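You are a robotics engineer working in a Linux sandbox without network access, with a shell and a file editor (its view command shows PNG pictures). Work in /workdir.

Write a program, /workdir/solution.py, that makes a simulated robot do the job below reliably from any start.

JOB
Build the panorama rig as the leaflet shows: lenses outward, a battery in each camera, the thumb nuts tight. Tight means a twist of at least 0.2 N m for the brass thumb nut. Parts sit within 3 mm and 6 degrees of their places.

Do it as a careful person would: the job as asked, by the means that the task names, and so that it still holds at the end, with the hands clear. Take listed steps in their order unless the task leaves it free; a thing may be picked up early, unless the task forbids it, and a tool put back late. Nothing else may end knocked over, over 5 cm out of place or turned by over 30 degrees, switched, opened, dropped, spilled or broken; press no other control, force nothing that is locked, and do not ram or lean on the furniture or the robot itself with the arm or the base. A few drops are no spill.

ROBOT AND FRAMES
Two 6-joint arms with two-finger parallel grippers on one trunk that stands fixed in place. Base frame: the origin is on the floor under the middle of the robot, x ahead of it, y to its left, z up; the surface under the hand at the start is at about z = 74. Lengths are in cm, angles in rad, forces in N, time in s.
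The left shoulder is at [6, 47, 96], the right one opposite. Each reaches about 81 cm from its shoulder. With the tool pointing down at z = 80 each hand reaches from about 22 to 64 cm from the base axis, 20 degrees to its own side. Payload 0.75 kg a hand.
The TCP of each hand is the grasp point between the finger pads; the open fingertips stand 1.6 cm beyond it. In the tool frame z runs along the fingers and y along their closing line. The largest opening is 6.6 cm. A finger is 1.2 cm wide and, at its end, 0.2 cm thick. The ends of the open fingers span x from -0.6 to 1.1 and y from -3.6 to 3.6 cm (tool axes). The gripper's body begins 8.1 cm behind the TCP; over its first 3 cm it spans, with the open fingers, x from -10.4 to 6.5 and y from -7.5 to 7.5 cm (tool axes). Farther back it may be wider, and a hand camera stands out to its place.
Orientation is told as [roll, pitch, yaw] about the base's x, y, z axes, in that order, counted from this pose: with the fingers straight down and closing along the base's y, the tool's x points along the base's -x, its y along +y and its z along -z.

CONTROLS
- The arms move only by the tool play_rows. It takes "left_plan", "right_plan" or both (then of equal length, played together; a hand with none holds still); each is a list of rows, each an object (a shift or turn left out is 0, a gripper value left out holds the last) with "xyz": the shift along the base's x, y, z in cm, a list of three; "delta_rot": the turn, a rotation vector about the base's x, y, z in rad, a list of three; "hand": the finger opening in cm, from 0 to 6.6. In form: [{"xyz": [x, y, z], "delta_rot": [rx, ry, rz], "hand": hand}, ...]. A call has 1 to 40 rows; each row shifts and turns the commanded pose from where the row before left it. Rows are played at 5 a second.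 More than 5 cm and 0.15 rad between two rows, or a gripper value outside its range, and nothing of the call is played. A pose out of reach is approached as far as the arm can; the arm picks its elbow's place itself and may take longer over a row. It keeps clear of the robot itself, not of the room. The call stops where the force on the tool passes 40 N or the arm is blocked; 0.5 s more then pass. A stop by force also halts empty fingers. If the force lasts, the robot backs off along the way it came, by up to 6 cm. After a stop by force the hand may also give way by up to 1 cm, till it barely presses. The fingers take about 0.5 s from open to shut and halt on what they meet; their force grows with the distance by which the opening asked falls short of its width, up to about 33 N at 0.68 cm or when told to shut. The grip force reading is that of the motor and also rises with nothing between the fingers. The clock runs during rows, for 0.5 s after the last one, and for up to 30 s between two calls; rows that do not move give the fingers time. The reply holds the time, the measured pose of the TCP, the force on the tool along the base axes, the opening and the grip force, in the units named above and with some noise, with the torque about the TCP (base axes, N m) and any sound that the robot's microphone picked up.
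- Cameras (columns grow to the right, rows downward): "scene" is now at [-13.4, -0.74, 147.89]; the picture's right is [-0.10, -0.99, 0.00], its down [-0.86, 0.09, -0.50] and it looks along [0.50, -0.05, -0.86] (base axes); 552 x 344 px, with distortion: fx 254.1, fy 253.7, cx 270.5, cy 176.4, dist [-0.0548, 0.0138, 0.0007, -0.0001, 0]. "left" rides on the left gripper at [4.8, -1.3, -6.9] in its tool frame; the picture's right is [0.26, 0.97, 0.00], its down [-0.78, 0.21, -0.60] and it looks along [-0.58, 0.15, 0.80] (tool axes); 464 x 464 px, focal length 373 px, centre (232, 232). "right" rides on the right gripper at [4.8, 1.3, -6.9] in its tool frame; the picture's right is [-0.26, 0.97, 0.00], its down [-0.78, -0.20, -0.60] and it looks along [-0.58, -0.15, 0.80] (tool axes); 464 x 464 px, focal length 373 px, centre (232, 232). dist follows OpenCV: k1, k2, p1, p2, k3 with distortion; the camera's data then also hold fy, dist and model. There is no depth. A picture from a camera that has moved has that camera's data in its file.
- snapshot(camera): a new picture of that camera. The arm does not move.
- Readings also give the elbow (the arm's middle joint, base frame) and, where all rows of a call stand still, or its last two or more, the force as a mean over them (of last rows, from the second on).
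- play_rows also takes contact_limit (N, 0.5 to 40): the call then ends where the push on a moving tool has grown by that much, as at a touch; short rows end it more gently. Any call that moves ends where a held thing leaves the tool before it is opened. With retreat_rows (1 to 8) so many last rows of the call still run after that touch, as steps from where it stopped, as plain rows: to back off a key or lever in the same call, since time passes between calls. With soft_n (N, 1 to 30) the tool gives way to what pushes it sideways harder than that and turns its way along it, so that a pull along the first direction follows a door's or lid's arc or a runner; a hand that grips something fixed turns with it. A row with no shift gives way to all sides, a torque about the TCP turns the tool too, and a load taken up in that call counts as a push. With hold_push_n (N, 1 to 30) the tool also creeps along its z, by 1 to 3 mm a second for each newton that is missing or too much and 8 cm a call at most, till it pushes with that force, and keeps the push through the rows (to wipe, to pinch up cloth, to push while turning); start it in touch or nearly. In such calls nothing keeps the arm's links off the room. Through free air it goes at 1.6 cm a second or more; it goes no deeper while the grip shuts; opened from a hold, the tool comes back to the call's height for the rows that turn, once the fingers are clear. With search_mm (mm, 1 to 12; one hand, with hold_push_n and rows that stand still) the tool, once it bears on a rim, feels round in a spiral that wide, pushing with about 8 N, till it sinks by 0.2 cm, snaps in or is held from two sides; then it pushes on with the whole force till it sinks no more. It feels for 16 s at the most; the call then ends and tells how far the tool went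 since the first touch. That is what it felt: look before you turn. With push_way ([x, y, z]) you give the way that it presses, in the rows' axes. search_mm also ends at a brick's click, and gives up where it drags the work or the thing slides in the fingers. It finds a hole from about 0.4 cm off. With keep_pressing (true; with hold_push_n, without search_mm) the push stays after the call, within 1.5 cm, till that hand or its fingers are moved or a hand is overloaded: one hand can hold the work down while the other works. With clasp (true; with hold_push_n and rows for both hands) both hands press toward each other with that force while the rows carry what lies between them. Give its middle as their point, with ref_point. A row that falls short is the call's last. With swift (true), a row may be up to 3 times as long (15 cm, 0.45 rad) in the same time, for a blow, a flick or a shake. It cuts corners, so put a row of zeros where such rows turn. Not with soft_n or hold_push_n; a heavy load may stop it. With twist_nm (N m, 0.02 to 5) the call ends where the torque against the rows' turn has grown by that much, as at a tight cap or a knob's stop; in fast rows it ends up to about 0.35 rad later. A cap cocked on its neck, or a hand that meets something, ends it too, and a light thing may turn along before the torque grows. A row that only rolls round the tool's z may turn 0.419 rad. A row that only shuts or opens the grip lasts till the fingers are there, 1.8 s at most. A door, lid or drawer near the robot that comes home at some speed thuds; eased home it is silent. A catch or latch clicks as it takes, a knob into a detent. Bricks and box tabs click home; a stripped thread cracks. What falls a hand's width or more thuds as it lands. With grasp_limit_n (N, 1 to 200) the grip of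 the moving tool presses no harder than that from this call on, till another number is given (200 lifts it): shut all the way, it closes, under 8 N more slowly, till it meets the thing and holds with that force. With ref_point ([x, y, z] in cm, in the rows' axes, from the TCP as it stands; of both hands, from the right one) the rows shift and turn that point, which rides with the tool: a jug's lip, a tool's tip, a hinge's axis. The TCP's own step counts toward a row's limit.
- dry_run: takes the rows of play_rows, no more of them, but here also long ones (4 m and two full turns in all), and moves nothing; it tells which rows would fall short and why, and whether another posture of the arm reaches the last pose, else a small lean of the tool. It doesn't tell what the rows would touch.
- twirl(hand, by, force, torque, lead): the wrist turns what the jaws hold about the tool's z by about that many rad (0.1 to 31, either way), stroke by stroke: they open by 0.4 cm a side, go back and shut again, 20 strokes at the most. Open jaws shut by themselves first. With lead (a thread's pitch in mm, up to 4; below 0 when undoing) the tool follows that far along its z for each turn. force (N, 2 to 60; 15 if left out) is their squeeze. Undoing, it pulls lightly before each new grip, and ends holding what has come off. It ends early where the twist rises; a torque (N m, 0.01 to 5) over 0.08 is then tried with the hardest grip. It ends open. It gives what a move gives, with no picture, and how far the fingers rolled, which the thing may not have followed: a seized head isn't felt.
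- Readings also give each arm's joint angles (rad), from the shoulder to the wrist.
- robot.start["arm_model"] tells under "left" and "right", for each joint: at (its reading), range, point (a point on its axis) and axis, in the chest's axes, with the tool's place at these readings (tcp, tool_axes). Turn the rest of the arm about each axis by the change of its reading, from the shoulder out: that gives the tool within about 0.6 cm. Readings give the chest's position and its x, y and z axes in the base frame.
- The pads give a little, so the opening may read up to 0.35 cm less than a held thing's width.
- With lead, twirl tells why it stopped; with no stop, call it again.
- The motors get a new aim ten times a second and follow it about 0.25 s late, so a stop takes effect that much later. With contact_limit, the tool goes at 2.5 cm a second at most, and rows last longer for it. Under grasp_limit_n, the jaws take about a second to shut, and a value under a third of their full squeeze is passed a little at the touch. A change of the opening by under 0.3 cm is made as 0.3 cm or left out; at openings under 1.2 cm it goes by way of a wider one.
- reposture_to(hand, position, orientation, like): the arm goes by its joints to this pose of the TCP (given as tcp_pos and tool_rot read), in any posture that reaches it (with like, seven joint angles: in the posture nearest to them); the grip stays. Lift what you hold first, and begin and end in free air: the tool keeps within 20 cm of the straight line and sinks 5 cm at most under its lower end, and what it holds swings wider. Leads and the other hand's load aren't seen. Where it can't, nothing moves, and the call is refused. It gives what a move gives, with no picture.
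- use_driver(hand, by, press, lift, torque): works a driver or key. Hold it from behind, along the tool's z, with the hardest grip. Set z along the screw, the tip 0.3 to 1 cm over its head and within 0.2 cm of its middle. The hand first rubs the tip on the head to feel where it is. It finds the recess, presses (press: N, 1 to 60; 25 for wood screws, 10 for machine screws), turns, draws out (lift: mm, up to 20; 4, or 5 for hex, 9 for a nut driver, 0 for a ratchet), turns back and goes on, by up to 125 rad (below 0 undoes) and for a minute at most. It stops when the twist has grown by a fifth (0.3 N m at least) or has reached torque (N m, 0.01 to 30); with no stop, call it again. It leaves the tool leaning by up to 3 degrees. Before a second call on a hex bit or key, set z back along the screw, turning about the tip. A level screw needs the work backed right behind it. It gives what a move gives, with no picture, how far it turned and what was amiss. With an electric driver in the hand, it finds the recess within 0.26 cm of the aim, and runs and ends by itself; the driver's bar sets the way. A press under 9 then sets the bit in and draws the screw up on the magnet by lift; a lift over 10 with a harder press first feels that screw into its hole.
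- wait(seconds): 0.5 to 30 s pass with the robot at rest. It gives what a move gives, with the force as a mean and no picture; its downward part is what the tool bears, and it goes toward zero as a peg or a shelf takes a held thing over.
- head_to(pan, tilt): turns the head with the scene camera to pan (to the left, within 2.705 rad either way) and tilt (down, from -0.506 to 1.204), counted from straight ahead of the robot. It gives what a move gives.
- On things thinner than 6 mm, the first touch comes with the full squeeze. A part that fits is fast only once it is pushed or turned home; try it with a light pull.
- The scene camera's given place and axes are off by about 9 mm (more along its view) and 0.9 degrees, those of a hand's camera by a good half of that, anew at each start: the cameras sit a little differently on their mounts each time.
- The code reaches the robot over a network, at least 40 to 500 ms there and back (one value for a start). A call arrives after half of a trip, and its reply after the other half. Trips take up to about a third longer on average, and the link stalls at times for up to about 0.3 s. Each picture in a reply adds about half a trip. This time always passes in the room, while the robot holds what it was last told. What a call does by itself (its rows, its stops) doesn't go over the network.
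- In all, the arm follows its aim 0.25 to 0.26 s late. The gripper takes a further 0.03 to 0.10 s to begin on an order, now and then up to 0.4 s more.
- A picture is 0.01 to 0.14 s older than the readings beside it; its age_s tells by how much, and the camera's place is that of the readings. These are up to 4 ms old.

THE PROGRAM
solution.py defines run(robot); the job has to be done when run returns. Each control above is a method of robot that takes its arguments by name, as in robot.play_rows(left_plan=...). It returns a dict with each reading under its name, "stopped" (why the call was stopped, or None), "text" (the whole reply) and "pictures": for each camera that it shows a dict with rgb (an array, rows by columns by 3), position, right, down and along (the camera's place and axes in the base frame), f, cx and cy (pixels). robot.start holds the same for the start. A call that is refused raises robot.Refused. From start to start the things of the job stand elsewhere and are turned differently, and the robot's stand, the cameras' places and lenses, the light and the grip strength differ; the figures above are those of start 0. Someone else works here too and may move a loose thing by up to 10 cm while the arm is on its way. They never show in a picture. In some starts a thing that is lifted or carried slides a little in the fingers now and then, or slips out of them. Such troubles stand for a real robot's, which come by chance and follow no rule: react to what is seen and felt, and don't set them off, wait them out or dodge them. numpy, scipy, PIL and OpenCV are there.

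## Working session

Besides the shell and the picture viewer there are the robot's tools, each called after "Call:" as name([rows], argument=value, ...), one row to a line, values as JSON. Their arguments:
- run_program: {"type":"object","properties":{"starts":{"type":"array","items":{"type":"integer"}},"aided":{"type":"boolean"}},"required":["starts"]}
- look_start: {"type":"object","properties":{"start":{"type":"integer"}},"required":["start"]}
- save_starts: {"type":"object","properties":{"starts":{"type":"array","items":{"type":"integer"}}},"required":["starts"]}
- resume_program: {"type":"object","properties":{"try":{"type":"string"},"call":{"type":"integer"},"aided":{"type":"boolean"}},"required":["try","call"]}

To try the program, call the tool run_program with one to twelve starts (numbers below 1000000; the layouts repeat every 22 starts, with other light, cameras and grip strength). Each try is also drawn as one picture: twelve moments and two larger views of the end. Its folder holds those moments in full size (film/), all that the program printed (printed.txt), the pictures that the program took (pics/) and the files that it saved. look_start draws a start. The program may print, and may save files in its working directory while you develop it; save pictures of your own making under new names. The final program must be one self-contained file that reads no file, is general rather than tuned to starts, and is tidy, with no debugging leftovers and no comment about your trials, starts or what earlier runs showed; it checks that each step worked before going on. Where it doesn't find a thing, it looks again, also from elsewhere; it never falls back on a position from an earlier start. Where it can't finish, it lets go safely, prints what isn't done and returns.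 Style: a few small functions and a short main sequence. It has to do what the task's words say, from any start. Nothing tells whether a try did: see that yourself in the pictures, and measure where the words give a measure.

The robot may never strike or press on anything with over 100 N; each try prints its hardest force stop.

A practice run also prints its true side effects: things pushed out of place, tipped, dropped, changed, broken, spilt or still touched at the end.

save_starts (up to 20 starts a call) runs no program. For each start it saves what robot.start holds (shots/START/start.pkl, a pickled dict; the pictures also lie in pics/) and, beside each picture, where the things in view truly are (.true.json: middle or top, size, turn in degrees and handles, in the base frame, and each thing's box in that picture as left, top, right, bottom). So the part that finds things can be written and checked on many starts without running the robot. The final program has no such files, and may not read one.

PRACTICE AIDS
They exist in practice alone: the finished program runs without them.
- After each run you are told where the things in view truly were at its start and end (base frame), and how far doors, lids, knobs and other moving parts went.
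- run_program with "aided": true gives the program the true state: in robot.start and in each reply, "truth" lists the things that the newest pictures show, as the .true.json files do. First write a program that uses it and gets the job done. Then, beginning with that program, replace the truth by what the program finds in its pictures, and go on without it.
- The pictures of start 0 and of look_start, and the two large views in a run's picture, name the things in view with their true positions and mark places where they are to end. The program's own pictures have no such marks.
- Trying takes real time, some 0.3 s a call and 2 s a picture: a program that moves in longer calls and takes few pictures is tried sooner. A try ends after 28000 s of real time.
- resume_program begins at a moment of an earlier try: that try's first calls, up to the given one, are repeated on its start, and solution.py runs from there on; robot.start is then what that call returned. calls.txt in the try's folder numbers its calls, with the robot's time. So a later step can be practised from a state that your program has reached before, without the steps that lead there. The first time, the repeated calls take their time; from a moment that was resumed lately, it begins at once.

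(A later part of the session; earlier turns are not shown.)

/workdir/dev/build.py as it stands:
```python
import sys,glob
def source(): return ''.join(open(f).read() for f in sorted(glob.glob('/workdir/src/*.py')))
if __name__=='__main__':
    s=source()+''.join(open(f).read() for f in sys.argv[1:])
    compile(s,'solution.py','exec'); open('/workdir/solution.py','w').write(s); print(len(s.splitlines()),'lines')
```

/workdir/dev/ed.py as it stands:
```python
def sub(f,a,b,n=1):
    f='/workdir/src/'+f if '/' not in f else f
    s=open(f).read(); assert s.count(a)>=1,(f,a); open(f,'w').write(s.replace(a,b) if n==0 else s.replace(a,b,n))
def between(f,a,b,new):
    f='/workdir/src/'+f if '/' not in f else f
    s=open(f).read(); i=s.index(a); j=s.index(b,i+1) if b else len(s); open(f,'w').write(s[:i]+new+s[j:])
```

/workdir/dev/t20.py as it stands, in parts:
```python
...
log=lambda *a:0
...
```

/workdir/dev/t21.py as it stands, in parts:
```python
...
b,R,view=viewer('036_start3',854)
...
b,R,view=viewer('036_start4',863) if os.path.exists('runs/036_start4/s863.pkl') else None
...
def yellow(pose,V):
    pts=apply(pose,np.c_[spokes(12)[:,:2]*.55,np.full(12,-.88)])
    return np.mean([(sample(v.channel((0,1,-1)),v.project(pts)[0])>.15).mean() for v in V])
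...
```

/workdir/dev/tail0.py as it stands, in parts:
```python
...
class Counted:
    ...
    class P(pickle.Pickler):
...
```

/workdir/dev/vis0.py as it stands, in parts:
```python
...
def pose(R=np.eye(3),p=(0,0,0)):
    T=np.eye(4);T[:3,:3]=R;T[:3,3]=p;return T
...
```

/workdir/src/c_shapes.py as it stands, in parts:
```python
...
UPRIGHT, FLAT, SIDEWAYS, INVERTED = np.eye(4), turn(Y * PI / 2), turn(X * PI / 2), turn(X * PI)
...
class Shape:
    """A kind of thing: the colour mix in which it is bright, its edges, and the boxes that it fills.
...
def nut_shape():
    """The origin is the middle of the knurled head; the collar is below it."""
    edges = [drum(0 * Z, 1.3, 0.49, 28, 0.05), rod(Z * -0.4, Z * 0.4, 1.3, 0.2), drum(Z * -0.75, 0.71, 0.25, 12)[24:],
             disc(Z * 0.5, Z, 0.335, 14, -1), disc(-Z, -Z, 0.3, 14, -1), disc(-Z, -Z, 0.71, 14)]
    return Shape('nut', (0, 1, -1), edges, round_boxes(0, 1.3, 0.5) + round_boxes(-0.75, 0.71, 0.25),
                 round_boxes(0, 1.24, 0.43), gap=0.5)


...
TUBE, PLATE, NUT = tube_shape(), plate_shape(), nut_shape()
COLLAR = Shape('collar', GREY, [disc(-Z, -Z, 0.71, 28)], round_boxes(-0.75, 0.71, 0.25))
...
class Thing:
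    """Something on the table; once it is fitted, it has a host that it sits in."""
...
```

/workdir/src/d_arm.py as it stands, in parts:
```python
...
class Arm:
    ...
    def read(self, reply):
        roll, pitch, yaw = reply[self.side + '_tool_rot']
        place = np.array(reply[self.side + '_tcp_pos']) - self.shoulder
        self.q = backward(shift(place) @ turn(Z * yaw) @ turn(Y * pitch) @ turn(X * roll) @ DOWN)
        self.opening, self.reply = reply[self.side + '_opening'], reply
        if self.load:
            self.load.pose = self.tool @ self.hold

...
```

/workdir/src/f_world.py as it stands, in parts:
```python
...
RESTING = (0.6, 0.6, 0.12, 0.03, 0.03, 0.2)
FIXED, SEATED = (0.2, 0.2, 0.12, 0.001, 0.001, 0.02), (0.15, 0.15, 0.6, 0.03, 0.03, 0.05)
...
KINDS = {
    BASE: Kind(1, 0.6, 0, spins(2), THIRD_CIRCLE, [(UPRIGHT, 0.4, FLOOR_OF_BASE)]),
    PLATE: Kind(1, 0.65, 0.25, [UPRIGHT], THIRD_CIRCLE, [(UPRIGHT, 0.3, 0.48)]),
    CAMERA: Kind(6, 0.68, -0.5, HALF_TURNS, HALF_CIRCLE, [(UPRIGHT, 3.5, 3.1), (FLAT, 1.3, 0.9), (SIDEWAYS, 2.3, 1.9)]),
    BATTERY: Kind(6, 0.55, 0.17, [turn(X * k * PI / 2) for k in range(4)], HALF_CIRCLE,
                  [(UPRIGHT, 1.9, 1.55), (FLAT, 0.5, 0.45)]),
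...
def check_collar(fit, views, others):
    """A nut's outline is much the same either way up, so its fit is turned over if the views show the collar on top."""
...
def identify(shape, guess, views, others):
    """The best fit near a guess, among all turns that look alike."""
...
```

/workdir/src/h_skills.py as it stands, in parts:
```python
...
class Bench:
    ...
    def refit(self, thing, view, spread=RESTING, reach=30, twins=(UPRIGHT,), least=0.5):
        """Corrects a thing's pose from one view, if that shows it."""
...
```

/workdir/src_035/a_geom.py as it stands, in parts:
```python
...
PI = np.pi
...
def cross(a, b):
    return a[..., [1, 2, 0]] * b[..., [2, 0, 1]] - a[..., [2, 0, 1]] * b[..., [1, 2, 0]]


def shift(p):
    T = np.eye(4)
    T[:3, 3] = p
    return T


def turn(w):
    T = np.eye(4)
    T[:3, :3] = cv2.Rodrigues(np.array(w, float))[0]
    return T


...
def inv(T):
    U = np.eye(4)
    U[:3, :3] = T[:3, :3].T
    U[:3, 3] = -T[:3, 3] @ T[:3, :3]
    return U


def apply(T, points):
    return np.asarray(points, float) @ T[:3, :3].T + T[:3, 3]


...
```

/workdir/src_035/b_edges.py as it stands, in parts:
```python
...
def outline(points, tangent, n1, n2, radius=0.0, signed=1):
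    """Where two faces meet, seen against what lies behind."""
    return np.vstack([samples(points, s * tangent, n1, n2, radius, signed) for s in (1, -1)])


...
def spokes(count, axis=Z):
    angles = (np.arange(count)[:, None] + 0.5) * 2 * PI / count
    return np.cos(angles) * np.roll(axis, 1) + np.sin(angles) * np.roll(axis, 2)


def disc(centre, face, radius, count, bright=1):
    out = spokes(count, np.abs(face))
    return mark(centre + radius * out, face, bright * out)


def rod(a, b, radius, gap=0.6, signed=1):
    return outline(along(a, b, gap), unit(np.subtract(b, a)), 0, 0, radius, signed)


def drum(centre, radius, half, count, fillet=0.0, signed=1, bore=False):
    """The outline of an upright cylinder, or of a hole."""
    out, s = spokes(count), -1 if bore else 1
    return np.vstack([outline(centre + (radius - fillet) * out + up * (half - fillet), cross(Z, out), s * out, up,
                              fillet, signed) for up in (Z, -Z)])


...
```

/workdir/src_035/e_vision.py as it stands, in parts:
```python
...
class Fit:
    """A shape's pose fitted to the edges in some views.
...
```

View /workdir/view/a.png

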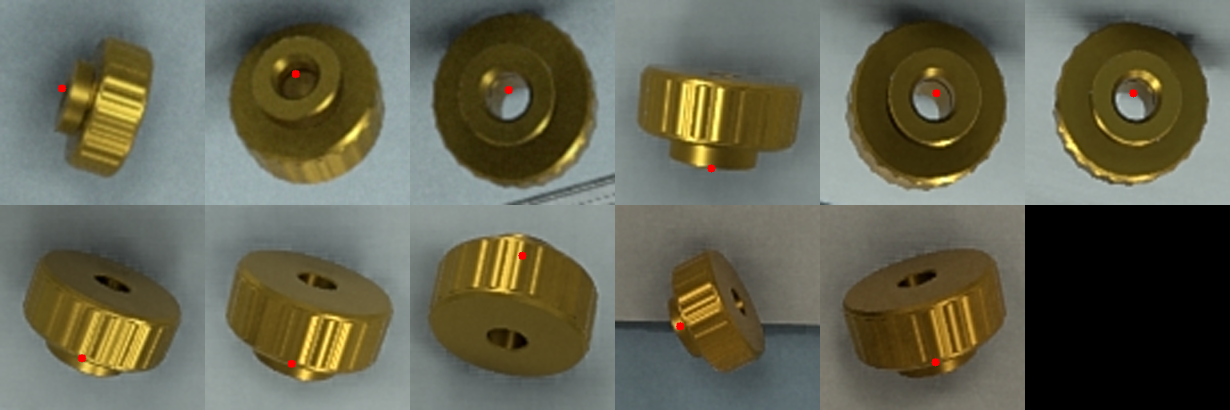

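```bash
cd /workdir; python3 - <<'E'
exec(open('/workdir/dev/ed.py').read())
between('f_world.py','def check_collar','def identify','''def check_collar(fit, views, others):
    """A nut's outline is much the same from either face, so its fit is turned over if the views show the collar so."""
    if fit.shape is not NUT:
        return fit
    turned = Fit(NUT, fit.pose @ shift(-Z * 0.2) @ INVERTED, views, others, spread=(0.6, 0.03))
    here, there = (Fit(COLLAR, pose, views, others, (3, 2), FIXED).merit for pose in (fit.pose, turned.pose))
    log('    collar %.1f %.1f turned %.2f fit %.2f'%(here,there,turned.support,fit.support),turned.pose[:3,3]) #DEV
    return turned if there > max(here, 0) and turned.support > 0.7 * fit.support else fit


''')
between('c_shapes.py',"    edges = [drum(0 * Z, 1.3, 0.49","    return Shape('nut'",'''    edges = [drum(0 * Z, 1.3, 0.49, 28, 0.05), rod(Z * -0.4, Z * 0.4, 1.3, 0.2), disc(Z * 0.5, Z, 0.335, 14, -1),
             drum(Z * -0.75, 0.71, 0.25, 24)[48:], rod(Z * -0.95, Z * -0.55, 0.71, 0.13), disc(-Z, -Z, 0.3, 14, -1)]
''')
E
cat > dev/t22.py <<'E'
exec(open('/workdir/dev/t21.py').read().split("if __name__=='__main__':\n    P=[]")[0])
A=[]
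for tag,V,p in side:
    fs=[Fit(NUT,shift(p)@turn(Z*y)@SIDEWAYS,V,(),(12,8,5,3,2),RESTING) for y in np.arange(0,2*PI,.3)]
    f=max(fs,key=lambda f:f.merit); a,c=f.pose,f.pose@INVERTED
    if yellow(c,V)>yellow(a,V) or (yellow(c,V)==yellow(a,V) and apply(inv(a),V[0].eye)[2]>0): a,c=c,a
    A.append((tag,V,a))
A+=[(tag,V,shift(p)@(UPRIGHT if up>0 else INVERTED)) for tag,V,p,up in flat]
msgs=[]; log=lambda *a:msgs.append(' '.join(map(str,a))); show=lambda *a:0
for tag,V,T in A:
    o=[]
    for G in (T,shift(Z*.5*-T[2,2])@T@INVERTED):
        msgs.clear()
        if len(V)>1: f=identify(NUT,G,V,[]); P,s=f.pose,f.support
        else:
            t=Thing(NUT,G); b.things=[t]; ok=b.refit(t,V[0],twins=KINDS[NUT].twins); P=t.pose; s=float(msgs[-1].split()[2])
        o.append('%s %.2f dz%+.2f %s'%('ok ' if P[:3,2]@T[:3,2]>.9 else 'BAD',s,P[2,3]-T[2,3],[m for m in msgs if 'collar' in m][-1][10:43]))
    print('%6s'%tag,' || '.join(o))
E
python3 dev/t22.py
```

```text
    S5 ok  0.53 dz+0.01  -3.7 -2.0 turned 0.40 fit 0.54 [ || ok  0.54 dz+0.01  -3.2 -1.4 turned 0.41 fit 0.55 [
  s883 ok  0.64 dz-0.02  4.2 0.0 turned 0.65 fit 0.64 [38 || ok  0.63 dz-0.03  0.0 3.3 turned 0.63 fit 0.66 [38
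  s946 ok  0.58 dz+0.00  0.0 0.0 turned 0.71 fit 0.58 [40 || BAD 0.70 dz-0.00  0.0 -0.1 turned 0.56 fit 0.70 [4
  s950 ok  0.51 dz-0.06  0.0 0.0 turned 0.45 fit 0.51 [39 || BAD 0.50 dz+0.01  0.0 0.0 turned 0.62 fit 0.50 [39
  s954 ok  0.54 dz+0.03  3.7 0.0 turned 0.68 fit 0.54 [40 || ok  0.53 dz+0.01  0.0 1.8 turned 0.53 fit 0.70 [40
 s1000 ok  0.60 dz+0.01  2.4 0.0 turned 0.73 fit 0.60 [52 || ok  0.60 dz+0.01  0.0 2.0 turned 0.60 fit 0.73 [52
 s1003 ok  0.64 dz-0.10  0.0 -3.1 turned 0.43 fit 0.64 [5 || ok  0.64 dz-0.07  0.0 -3.1 turned 0.44 fit 0.64 [5
 s1018 ok  0.55 dz-0.08  0.0 -3.5 turned 0.41 fit 0.55 [4 || ok  0.55 dz-0.06  0.0 -3.5 turned 0.41 fit 0.55 [4
 s1021 ok  0.69 dz-0.08  0.0 -9.6 turned 0.46 fit 0.69 [4 || ok  0.70 dz-0.06  0.0 -9.6 turned 0.46 fit 0.70 [4
    S5 ok  0.63 dz-0.02  -3.8 -9.9 turned 0.41 fit 0.63 [ || ok  0.63 dz-0.02  -3.5 -11.0 turned 0.40 fit 0.63 
  s997 ok  0.66 dz-0.09  0.0 -3.8 turned 0.43 fit 0.66 [  || ok  0.65 dz-0.07  0.0 -3.9 turned 0.43 fit 0.65 [ 
    I5 ok  0.54 dz-0.02  0.0 13.8 turned 0.53 fit 0.66 [4 || ok  0.53 dz-0.03  0.0 13.9 turned 0.53 fit 0.66 [4
    I5 ok  0.52 dz-0.02  0.0 3.2 turned 0.49 fit 0.67 [36 || ok  0.52 dz-0.02  0.0 3.0 turned 0.49 fit 0.67 [36
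  i894 ok  0.62 dz-0.09  10.6 0.0 turned 0.69 fit 0.62 [4 || ok  0.62 dz-0.08  0.0 10.6 turned 0.62 fit 0.37 [4
  i908 ok  0.45 dz+0.00  13.4 0.0 turned 0.62 fit 0.45 [4 || BAD 0.44 dz+0.50  0.0 11.6 turned 0.44 fit 0.47 [4
  i920 ok  0.44 dz+0.00  0.0 11.4 turned 0.44 fit 0.62 [4 || BAD 0.44 dz+0.50  0.0 11.5 turned 0.44 fit 0.40 [4
  i932 ok  0.59 dz-0.00  8.8 0.0 turned 0.69 fit 0.59 [ 5 || ok  0.60 dz-0.05  0.0 8.5 turned 0.60 fit 0.61 [ 5
  i935 ok  0.60 dz+0.05  9.4 0.0 turned 0.65 fit 0.60 [ 4 || ok  0.61 dz+0.11  0.0 10.4 turned 0.61 fit 0.57 [ 
  i967 ok  0.52 dz-0.01  6.5 0.0 turned 0.68 fit 0.52 [36 || ok  0.53 dz-0.11  0.0 5.5 turned 0.53 fit 0.54 [36
  i970 ok  0.48 dz+0.00  10.5 0.0 turned 0.58 fit 0.48 [3 || BAD 0.48 dz+0.50  0.0 10.5 turned 0.48 fit 0.39 [3
  i985 ok  0.50 dz+0.00  10.9 0.0 turned 0.59 fit 0.50 [3 || BAD 0.47 dz+0.50  0.0 10.8 turned 0.47 fit 0.40 [3
  i857 ok  0.56 dz-0.13  1.8 0.0 turned 0.52 fit 0.56 [ 3 || ok  0.56 dz-0.14  0.0 1.6 turned 0.56 fit 0.42 [ 3
 u1035 ok  0.73 dz-0.12  0.0 -7.1 turned 0.48 fit 0.73 [3 || ok  0.71 dz-0.31  0.0 -7.8 turned 0.47 fit 0.71 [3
    I5 ok  0.55 dz+0.01  0.0 35.8 turned 0.54 fit 0.68 [  || ok  0.55 dz+0.01  0.0 34.1 turned 0.54 fit 0.69 [ 
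  INV5 ok  0.62 dz-0.00  22.8 0.0 turned 0.64 fit 0.63 [  || ok  0.62 dz-0.00  0.0 1.6 turned 0.51 fit 0.68 [ 3
  INV1 ok  0.68 dz-0.09  8.9 0.0 turned 0.70 fit 0.68 [ 3 || ok  0.64 dz-0.18  0.0 6.5 turned 0.64 fit 0.48 [ 3
   up7 ok  0.74 dz-0.01  0.0 -68.8 turned 0.49 fit 0.75 [ || ok  0.74 dz-0.01  0.0 -70.4 turned 0.49 fit 0.75 [
   up7 ok  0.68 dz+0.02  0.0 -54.7 turned 0.52 fit 0.70 [ || ok  0.68 dz+0.02  0.0 -56.0 turned 0.52 fit 0.70 [
   up1 ok  0.76 dz-0.08  0.0 -12.4 turned 0.43 fit 0.76 [ || ok  0.69 dz-0.36  0.0 -12.4 turned 0.42 fit 0.69 [
   up7 ok  0.72 dz-0.00  0.0 -23.7 turned 0.52 fit 0.72 [ || ok  0.72 dz-0.00  0.0 -24.2 turned 0.52 fit 0.72 [
   up7 ok  0.78 dz+0.02  0.0 -43.6 turned 0.53 fit 0.79 [ || ok  0.78 dz+0.02  0.0 -43.6 turned 0.53 fit 0.78 [
   up1 ok  0.76 dz-0.11  0.0 -12.5 turned 0.42 fit 0.76 [ || ok  0.72 dz-0.37  0.0 -12.5 turned 0.42 fit 0.72 [
   up7 ok  0.72 dz+0.02  0.0 -53.0 turned 0.52 fit 0.74 [ || ok  0.72 dz+0.02  0.0 -53.2 turned 0.53 fit 0.73 [
   up7 ok  0.77 dz+0.04  0.0 -37.4 turned 0.51 fit 0.78 [ || ok  0.78 dz+0.04  0.0 -35.8 turned 0.52 fit 0.78 [
   up1 ok  0.79 dz-0.07  0.0 -11.6 turned 0.44 fit 0.79 [ || ok  0.73 dz-0.33  0.0 -11.6 turned 0.45 fit 0.73 [
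   up7 ok  0.81 dz-0.03  0.0 -7.8 turned 0.56 fit 0.80 [  || ok  0.81 dz-0.04  0.0 -7.9 turned 0.55 fit 0.80 [ 
   up7 ok  0.81 dz+0.02  0.0 -34.2 turned 0.52 fit 0.80 [ || ok  0.80 dz+0.02  0.0 -34.2 turned 0.52 fit 0.80 [
   up1 ok  0.75 dz-0.06  0.0 -12.6 turned 0.43 fit 0.75 [ || ok  0.70 dz-0.49  0.0 -12.6 turned 0.41 fit 0.70 [
   up7 ok  0.87 dz+0.00  0.0 -30.2 turned 0.58 fit 0.87 [ || ok  0.87 dz+0.00  0.0 -30.1 turned 0.58 fit 0.87 [
   up7 ok  0.85 dz-0.01  0.0 -34.4 turned 0.56 fit 0.86 [ || ok  0.85 dz-0.01  0.0 -34.5 turned 0.56 fit 0.86 [
   up1 ok  0.80 dz+0.02  0.0 -12.6 turned 0.45 fit 0.80 [ || ok  0.60 dz-0.44  0.0 -12.6 turned 0.47 fit 0.60 [
   up7 ok  0.84 dz+0.00  0.0 -69.4 turned 0.53 fit 0.84 [ || ok  0.84 dz-0.00  0.0 -69.5 turned 0.53 fit 0.84 [
   up7 ok  0.83 dz-0.01  0.0 -48.8 turned 0.53 fit 0.83 [ || ok  0.83 dz-0.01  0.0 -48.8 turned 0.53 fit 0.84 [
   up1 ok  0.82 dz-0.08  0.0 -12.6 turned 0.48 fit 0.82 [ || ok  0.74 dz-0.31  0.0 -12.6 turned 0.46 fit 0.74 [
```

```bash
cd /workdir; python3 - <<'E'
exec(open('/workdir/dev/ed.py').read())
between('c_shapes.py','def nut_shape',"    return Shape('nut'",'''def nut_shape():
    """The origin is the middle of the knurled head. The collar below it shows only where it stands out from the head."""
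    out = spokes(48)
    edges = [drum(0 * Z, 1.3, 0.49, 28, 0.05), rod(Z * -0.4, Z * 0.4, 1.3, 0.2), disc(Z * 0.5, Z, 0.335, 14, -1),
             outline(0.71 * out - Z, cross(Z, out), out, -Z - 1.2 * out), disc(-Z, -Z, 0.3, 14, -1)]
''')
E
python3 dev/t22.py | cut -c1-130
```

```text
    S5 ok  0.55 dz+0.00  -3.6 -3.5 turned 0.32 fit 0.59 [ || ok  0.55 dz+0.01  -3.9 -2.8 turned 0.32 fit 0.59 [
  s883 ok  0.70 dz-0.03  4.3 0.0 turned 0.64 fit 0.70 [38 || ok  0.67 dz-0.01  0.0 2.9 turned 0.67 fit 0.66 [38
  s946 ok  0.71 dz+0.01  0.5 0.0 turned 0.70 fit 0.71 [40 || BAD 0.69 dz+0.00  0.0 -0.1 turned 0.70 fit 0.69 [4
  s950 ok  0.51 dz-0.03  0.0 -0.5 turned 0.29 fit 0.51 [3 || BAD 0.44 dz-0.00  0.0 0.0 turned 0.65 fit 0.44 [39
  s954 ok  0.66 dz+0.03  4.1 0.0 turned 0.68 fit 0.66 [40 || ok  0.65 dz+0.01  0.0 1.8 turned 0.65 fit 0.70 [40
 s1000 ok  0.73 dz+0.01  2.5 0.0 turned 0.73 fit 0.73 [52 || ok  0.71 dz+0.01  0.0 2.0 turned 0.71 fit 0.73 [52
 s1003 ok  0.64 dz-0.14  0.0 -6.0 turned 0.47 fit 0.64 [5 || ok  0.63 dz-0.08  0.0 -6.0 turned 0.48 fit 0.63 [5
 s1018 ok  0.55 dz-0.14  0.0 -5.9 turned 0.43 fit 0.55 [4 || ok  0.53 dz-0.08  0.0 -6.1 turned 0.42 fit 0.53 [4
 s1021 ok  0.68 dz-0.08  0.0 -10.1 turned 0.36 fit 0.68 [ || ok  0.67 dz-0.07  0.0 -9.8 turned 0.36 fit 0.67 [4
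    S5 ok  0.64 dz-0.03  -3.2 -15.2 turned 0.41 fit 0.66  || ok  0.64 dz-0.03  -3.3 -16.6 turned 0.41 fit 0.65 
  s997 ok  0.64 dz-0.11  0.0 -6.8 turned 0.38 fit 0.64 [  || ok  0.64 dz-0.07  0.0 -6.2 turned 0.37 fit 0.64 [ 
    I5 ok  0.69 dz-0.03  19.5 0.0 turned 0.67 fit 0.71 [4 || ok  0.69 dz-0.02  19.3 0.0 turned 0.67 fit 0.71 [4
    I5 ok  0.68 dz-0.02  18.2 0.0 turned 0.64 fit 0.69 [3 || ok  0.68 dz-0.02  18.2 0.0 turned 0.64 fit 0.69 [3
  i894 ok  0.72 dz-0.08  10.6 0.0 turned 0.69 fit 0.72 [4 || ok  0.73 dz-0.09  0.0 10.6 turned 0.73 fit 0.37 [4
  i908 ok  0.55 dz-0.08  13.3 0.0 turned 0.63 fit 0.55 [4 || ok  0.55 dz-0.40  0.0 11.1 turned 0.55 fit 0.47 [4
  i920 ok  0.54 dz-0.08  11.7 0.0 turned 0.58 fit 0.54 [4 || ok  0.54 dz-0.11  0.0 11.5 turned 0.54 fit 0.40 [4
  i932 ok  0.67 dz-0.00  8.6 0.0 turned 0.70 fit 0.67 [ 5 || ok  0.69 dz-0.06  0.0 8.5 turned 0.69 fit 0.61 [ 5
  i935 ok  0.66 dz+0.04  9.1 0.0 turned 0.66 fit 0.66 [ 4 || ok  0.66 dz+0.08  0.0 9.8 turned 0.66 fit 0.57 [ 4
  i967 ok  0.62 dz-0.01  6.4 0.0 turned 0.68 fit 0.62 [36 || ok  0.64 dz-0.12  0.0 5.3 turned 0.64 fit 0.54 [36
  i970 ok  0.60 dz-0.07  10.5 0.0 turned 0.57 fit 0.60 [3 || ok  0.60 dz-0.09  0.0 10.5 turned 0.60 fit 0.39 [3
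  i985 ok  0.61 dz-0.07  10.9 0.0 turned 0.60 fit 0.61 [3 || ok  0.57 dz-0.12  0.0 10.8 turned 0.57 fit 0.40 [3
  i857 ok  0.58 dz-0.17  2.3 0.0 turned 0.49 fit 0.58 [ 3 || ok  0.58 dz-0.24  0.0 2.0 turned 0.58 fit 0.39 [ 3
 u1035 ok  0.70 dz-0.11  0.0 -6.8 turned 0.49 fit 0.70 [3 || BAD 0.48 dz-0.50  -7.0 0.0 turned 0.68 fit 0.48 [3
    I5 ok  0.70 dz+0.01  39.0 0.0 turned 0.67 fit 0.71 [  || ok  0.70 dz+0.01  39.2 0.0 turned 0.67 fit 0.71 [ 
  INV5 ok  0.69 dz-0.02  21.4 0.0 turned 0.63 fit 0.72 [  || ok  0.69 dz-0.01  21.5 0.0 turned 0.63 fit 0.72 [ 
  INV1 ok  0.72 dz-0.11  7.9 0.0 turned 0.69 fit 0.72 [ 3 || ok  0.68 dz-0.16  0.0 4.9 turned 0.68 fit 0.48 [ 3
   up7 ok  0.73 dz-0.01  0.0 -70.4 turned 0.60 fit 0.73 [ || ok  0.73 dz-0.00  0.0 -70.4 turned 0.59 fit 0.73 [
   up7 ok  0.67 dz+0.04  0.0 -54.4 turned 0.60 fit 0.71 [ || ok  0.67 dz+0.04  0.0 -55.1 turned 0.60 fit 0.71 [
   up1 ok  0.76 dz-0.08  0.0 -12.4 turned 0.55 fit 0.76 [ || ok  0.70 dz-0.36  0.0 -12.4 turned 0.56 fit 0.70 [
   up7 ok  0.74 dz+0.00  0.0 -24.6 turned 0.63 fit 0.74 [ || ok  0.74 dz+0.00  0.0 -24.6 turned 0.63 fit 0.74 [
   up7 ok  0.77 dz+0.04  0.0 -43.1 turned 0.60 fit 0.77 [ || ok  0.77 dz+0.03  0.0 -42.9 turned 0.59 fit 0.77 [
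   up1 ok  0.76 dz-0.11  0.0 -12.5 turned 0.55 fit 0.76 [ || ok  0.72 dz-0.37  0.0 -12.5 turned 0.56 fit 0.72 [
   up7 ok  0.71 dz+0.03  0.0 -53.9 turned 0.61 fit 0.73 [ || ok  0.71 dz+0.03  0.0 -53.8 turned 0.61 fit 0.73 [
   up7 ok  0.77 dz+0.03  0.0 -37.5 turned 0.60 fit 0.77 [ || ok  0.77 dz+0.03  0.0 -36.2 turned 0.61 fit 0.77 [
   up1 ok  0.79 dz-0.07  0.0 -11.6 turned 0.59 fit 0.79 [ || ok  0.73 dz-0.33  0.0 -11.6 turned 0.59 fit 0.73 [
   up7 ok  0.80 dz-0.02  0.0 -8.5 turned 0.59 fit 0.78 [  || ok  0.79 dz-0.01  0.0 -8.4 turned 0.58 fit 0.79 [ 
   up7 ok  0.80 dz+0.02  0.0 -34.8 turned 0.64 fit 0.80 [ || ok  0.80 dz+0.02  0.0 -34.8 turned 0.64 fit 0.80 [
   up1 ok  0.75 dz-0.06  0.0 -12.6 turned 0.57 fit 0.75 [ || ok  0.70 dz-0.49  0.0 -12.6 turned 0.54 fit 0.70 [
   up7 ok  0.86 dz+0.01  0.0 -33.3 turned 0.65 fit 0.86 [ || ok  0.86 dz+0.01  0.0 -33.8 turned 0.65 fit 0.86 [
   up7 ok  0.86 dz-0.00  0.0 -34.9 turned 0.67 fit 0.86 [ || ok  0.85 dz-0.01  0.0 -35.3 turned 0.67 fit 0.86 [
   up1 ok  0.80 dz+0.02  0.0 -12.6 turned 0.59 fit 0.80 [ || ok  0.60 dz-0.44  0.0 -12.6 turned 0.61 fit 0.60 [
   up7 ok  0.84 dz+0.00  0.0 -68.9 turned 0.65 fit 0.84 [ || ok  0.84 dz-0.00  0.0 -69.0 turned 0.65 fit 0.84 [
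   up7 ok  0.83 dz-0.01  0.0 -48.9 turned 0.63 fit 0.83 [ || ok  0.83 dz-0.01  0.0 -48.9 turned 0.63 fit 0.83 [
   up1 ok  0.82 dz-0.08  0.0 -12.6 turned 0.63 fit 0.82 [ || ok  0.75 dz-0.31  0.0 -12.6 turned 0.60 fit 0.75 [
```

```bash
cd /workdir; cp -r src src_036; python3 dev/final.py; python3 dev/p1.py 0 1 2>&1 | tail -5; grep -nE "log\(|#DEV|open\(|pickle|start [0-9]|trial|earlier run|debug" solution.py; sed -n 1,160p solution.py; grep -n "#" solution.py | grep -v -- "-----" | cut -c1-170
```

```text
undefined set()
unused {None, '__init__', 'run', '_', 'score'}
unused attrs set()
  local unused nudge {'score'}
long [(330, 121)]
1791 lines
0 50s 31 base [ 49. -27.] 47 plaR0> basR14> camL15> camL38*3.5> camR0> camR30> batR15 batL15>
1 48s 31 base [ 48. -27.] 47 plaR0> basR14> camL10> batL15> batL15>
"""Builds the panorama rig: six cameras, six batteries, three tubes, the top plate and three thumb nuts.

The hand cameras do all the seeing: edge models of the parts are fitted to their pictures, and the rig's base serves to
calibrate both arms. A planner picks grips and, where a part has to be turned or passed over, places to set it down.
The right hand fits every part. Each step is checked, and a part that is lost or moved is looked for anew.
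The main sequence is in run(), at the end.
"""
import itertools
from collections import namedtuple

import cv2
import numpy as np
from scipy.optimize import least_squares

X, Y, Z = np.eye(3)
PI = np.pi
TABLE, MAT_TOP, WALL_Y = 74.0, 74.8, -61.0
PLATFORM_X, PLATFORM_TOP = 19.0, 84.4  # the robot's own platform, with the clearance that the arms keep
CELL, CORNER, CELLS = 0.25, np.array([17.0, -74.0]), (280, 520)  # the grid of all maps of the table
GRID = np.indices(CELLS, np.float32)
PLACES = CORNER + CELL * np.moveaxis(GRID, 0, -1)


class Stuck(Exception):
    """A step could not be done."""


# ---------------------------------------------------------------- geometry (cm, rad; poses are 4 x 4)

def unit(v):
    return v / np.maximum(np.linalg.norm(v, axis=-1, keepdims=True), 1e-9)


def norm(v):
    return float(np.linalg.norm(v))


def cross(a, b):
    return a[..., [1, 2, 0]] * b[..., [2, 0, 1]] - a[..., [2, 0, 1]] * b[..., [1, 2, 0]]


def shift(p):
    T = np.eye(4)
    T[:3, 3] = p
    return T


def turn(w):
    T = np.eye(4)
    T[:3, :3] = cv2.Rodrigues(np.array(w, float))[0]
    return T


def step_pose(x):
    """The pose for a shift x[:3] and a rotation vector x[3:]."""
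    T = turn(x[3:6])
    T[:3, 3] = x[:3]
    return T


def rotvec(T):
    w = np.array([T[2, 1] - T[1, 2], T[0, 2] - T[2, 0], T[1, 0] - T[0, 1]]) / 2
    sine, cosine = norm(w), (np.trace(T[:3, :3]) - 1) / 2
    if sine < 1e-6 and cosine < 0:
        return cv2.Rodrigues(T[:3, :3].copy())[0].ravel()
    return unit(w) * np.arctan2(sine, cosine) if sine > 1e-6 else w


def pose_step(T):
    return np.r_[T[:3, 3], rotvec(T)]


def inv(T):
    U = np.eye(4)
    U[:3, :3] = T[:3, :3].T
    U[:3, 3] = -T[:3, 3] @ T[:3, :3]
    return U


def apply(T, points):
    return np.asarray(points, float) @ T[:3, :3].T + T[:3, 3]


def alike(A, B, cm, rad):
    return norm((A - B)[:3, 3]) < cm and norm(rotvec(inv(A) @ B)) < rad


def level(x, y, z, yaw=0.0):
    return step_pose([x, y, z, 0, 0, yaw])


def yaw_of(T):
    return np.arctan2(T[1, 0], T[0, 0])


def rot_only(T):
    return shift(-T[:3, 3]) @ T


def spun(T, yaw):
    return shift(T[:3, 3]) @ turn(Z * yaw) @ rot_only(T)


def spins(count, whole=2 * PI):
    return [turn(Z * whole * k / count) for k in range(count)]


def slab(centre, half, yaw=0.0):
    """A box as a solid: six planes (n, d), with n.p + d < 0 inside."""
    normals = np.r_[np.eye(3), -np.eye(3)]
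    return moved(level(*centre, yaw), np.c_[normals, -np.tile(half, 2)])


def moved(T, solids):
    return solids @ inv(T)


def hidden(eye, points, solids):
    """Which points have one of the solids between them and the eye."""
    if len(solids) == 0 or len(points) == 0:
        return np.zeros(len(points), bool)
    planes = solids.transpose(1, 0, 2)
    a = (planes[..., :3] @ eye + planes[..., 3])[..., None]
    b = planes[..., :3] @ points.T + planes[..., 3:]
    t = a / np.where(np.abs(a - b) < 1e-9, 1e-9, a - b)
    enter = np.where(a > 0, np.where(b > 0, 2, t), 0).max(0)
    leave = np.where(b > 0, np.where(a > 0, -1, t), 1).min(0)
    return (enter < leave).any(0)


def distance(points, solids):
    """How far the nearest of the points is outside the solids (below 0: inside)."""
    if len(solids) == 0 or len(points) == 0:
        return 99.0
    return float((solids[..., :3] @ points.T + solids[..., 3:]).max(1).min())


def inside(pose, low, high):
    """The map of the cells that lie in a rectangle of the pose's frame."""
    local = (PLACES - pose[:2, 3]) @ pose[:2, :2]
    return ((local > low) & (local < high)).all(-1)


def away(point):
    """The map of the distances from a point."""
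    return np.linalg.norm(PLACES - point[:2], axis=-1)


def cell_of(point):
    return tuple(np.clip((point[:2] - CORNER) / CELL + 0.5, 0, np.subtract(CELLS, 1)).astype(int))


def cheapest(costs):
    return np.unravel_index(costs.argmin(), costs.shape)


# ---------------------------------------------------------------- edge models
# An edge sample is a row: point, tangent, two normals, rounding radius, and whether its sign is known.
# Seen along a ray, its dark side is m = tangent x ray; it shows where m has no part against either normal.

18:PLATFORM_X, PLATFORM_TOP = 19.0, 84.4  # the robot's own platform, with the clearance that the arms keep
19:CELL, CORNER, CELLS = 0.25, np.array([17.0, -74.0]), (280, 520)  # the grid of all maps of the table
158:# An edge sample is a row: point, tangent, two normals, rounding radius, and whether its sign is known.
159:# Seen along a ray, its dark side is m = tangent x ray; it shows where m has no part against either normal.
650:    keep &= np.linalg.norm(side, axis=1) > 0.05 + np.arange(len(edges)) * 0.309 % 0.5  # foreshortened edges get fewer
799:# How far a thing may be from where it is thought to be, along and about x, y and z.
802:# For each kind: how many there are, the support from which a find is sure, its least brightness in its own colour mix,
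803:# the turns that look alike from above, the yaws that look different, and the ways it may rest (attitude, height of
804:# its origin, height of its telling edges above that).
815:# For each kind, in the leaflet's order: its host, its seats there, the turns that sit alike, how far it goes in, and
816:# how far above its seat the fingers let it go. A nut's seat is where the thread begins.
1001:GAP, RELEASE = 1.4, 0.9  # how much wider than a thing the fingers open to take it and to let it go
1002:LOOK = 7.0  # from how far back the hand looks at it
1032:# The tool's pose on a thing, the width that the shut fingers hold, the span that the open ones must clear, and a cost.
1062:# Closing axis, width, and the values of x, y and z to which the fingertips may come.
1149:# Ways to look at a place: the distance, and the tool's spin, lean and sway.
1154:# How a thing may lie otherwise than it was taken: slid and swung between the pads.
1224:            points = np.vstack([points, load, load + Z * 1.2])  # it may slide down in the fingers
1545:LEAD, BEARING, TIGHT = 0.1 / (2 * PI), 0.15, 0.23  # the thread's cm per rad; twists in N m
```

```bash
cd /workdir; python3 - <<'E'
exec(open('/workdir/dev/ed.py').read())
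sub('c_shapes.py','The origin is the middle of the knurled head. The collar below it shows only where it stands out from the head.','The origin is the middle of the knurled head. The collar below shows only where it stands out from the head.')
E
python3 dev/final.py; cp solution.py final_037.py; rm -rf src_036; cp -r src src_037; md5sum solution.py; df -h /workdir | tail -1
```

```text
undefined set()
unused {None, 'run', '_', '__init__', 'score'}
unused attrs set()
  local unused nudge {'score'}
long []
1791 lines
dfa095e9937ee8b3495529e442e4892a  solution.py
/dev/vda        252G  9.2G   72G  12% /
```

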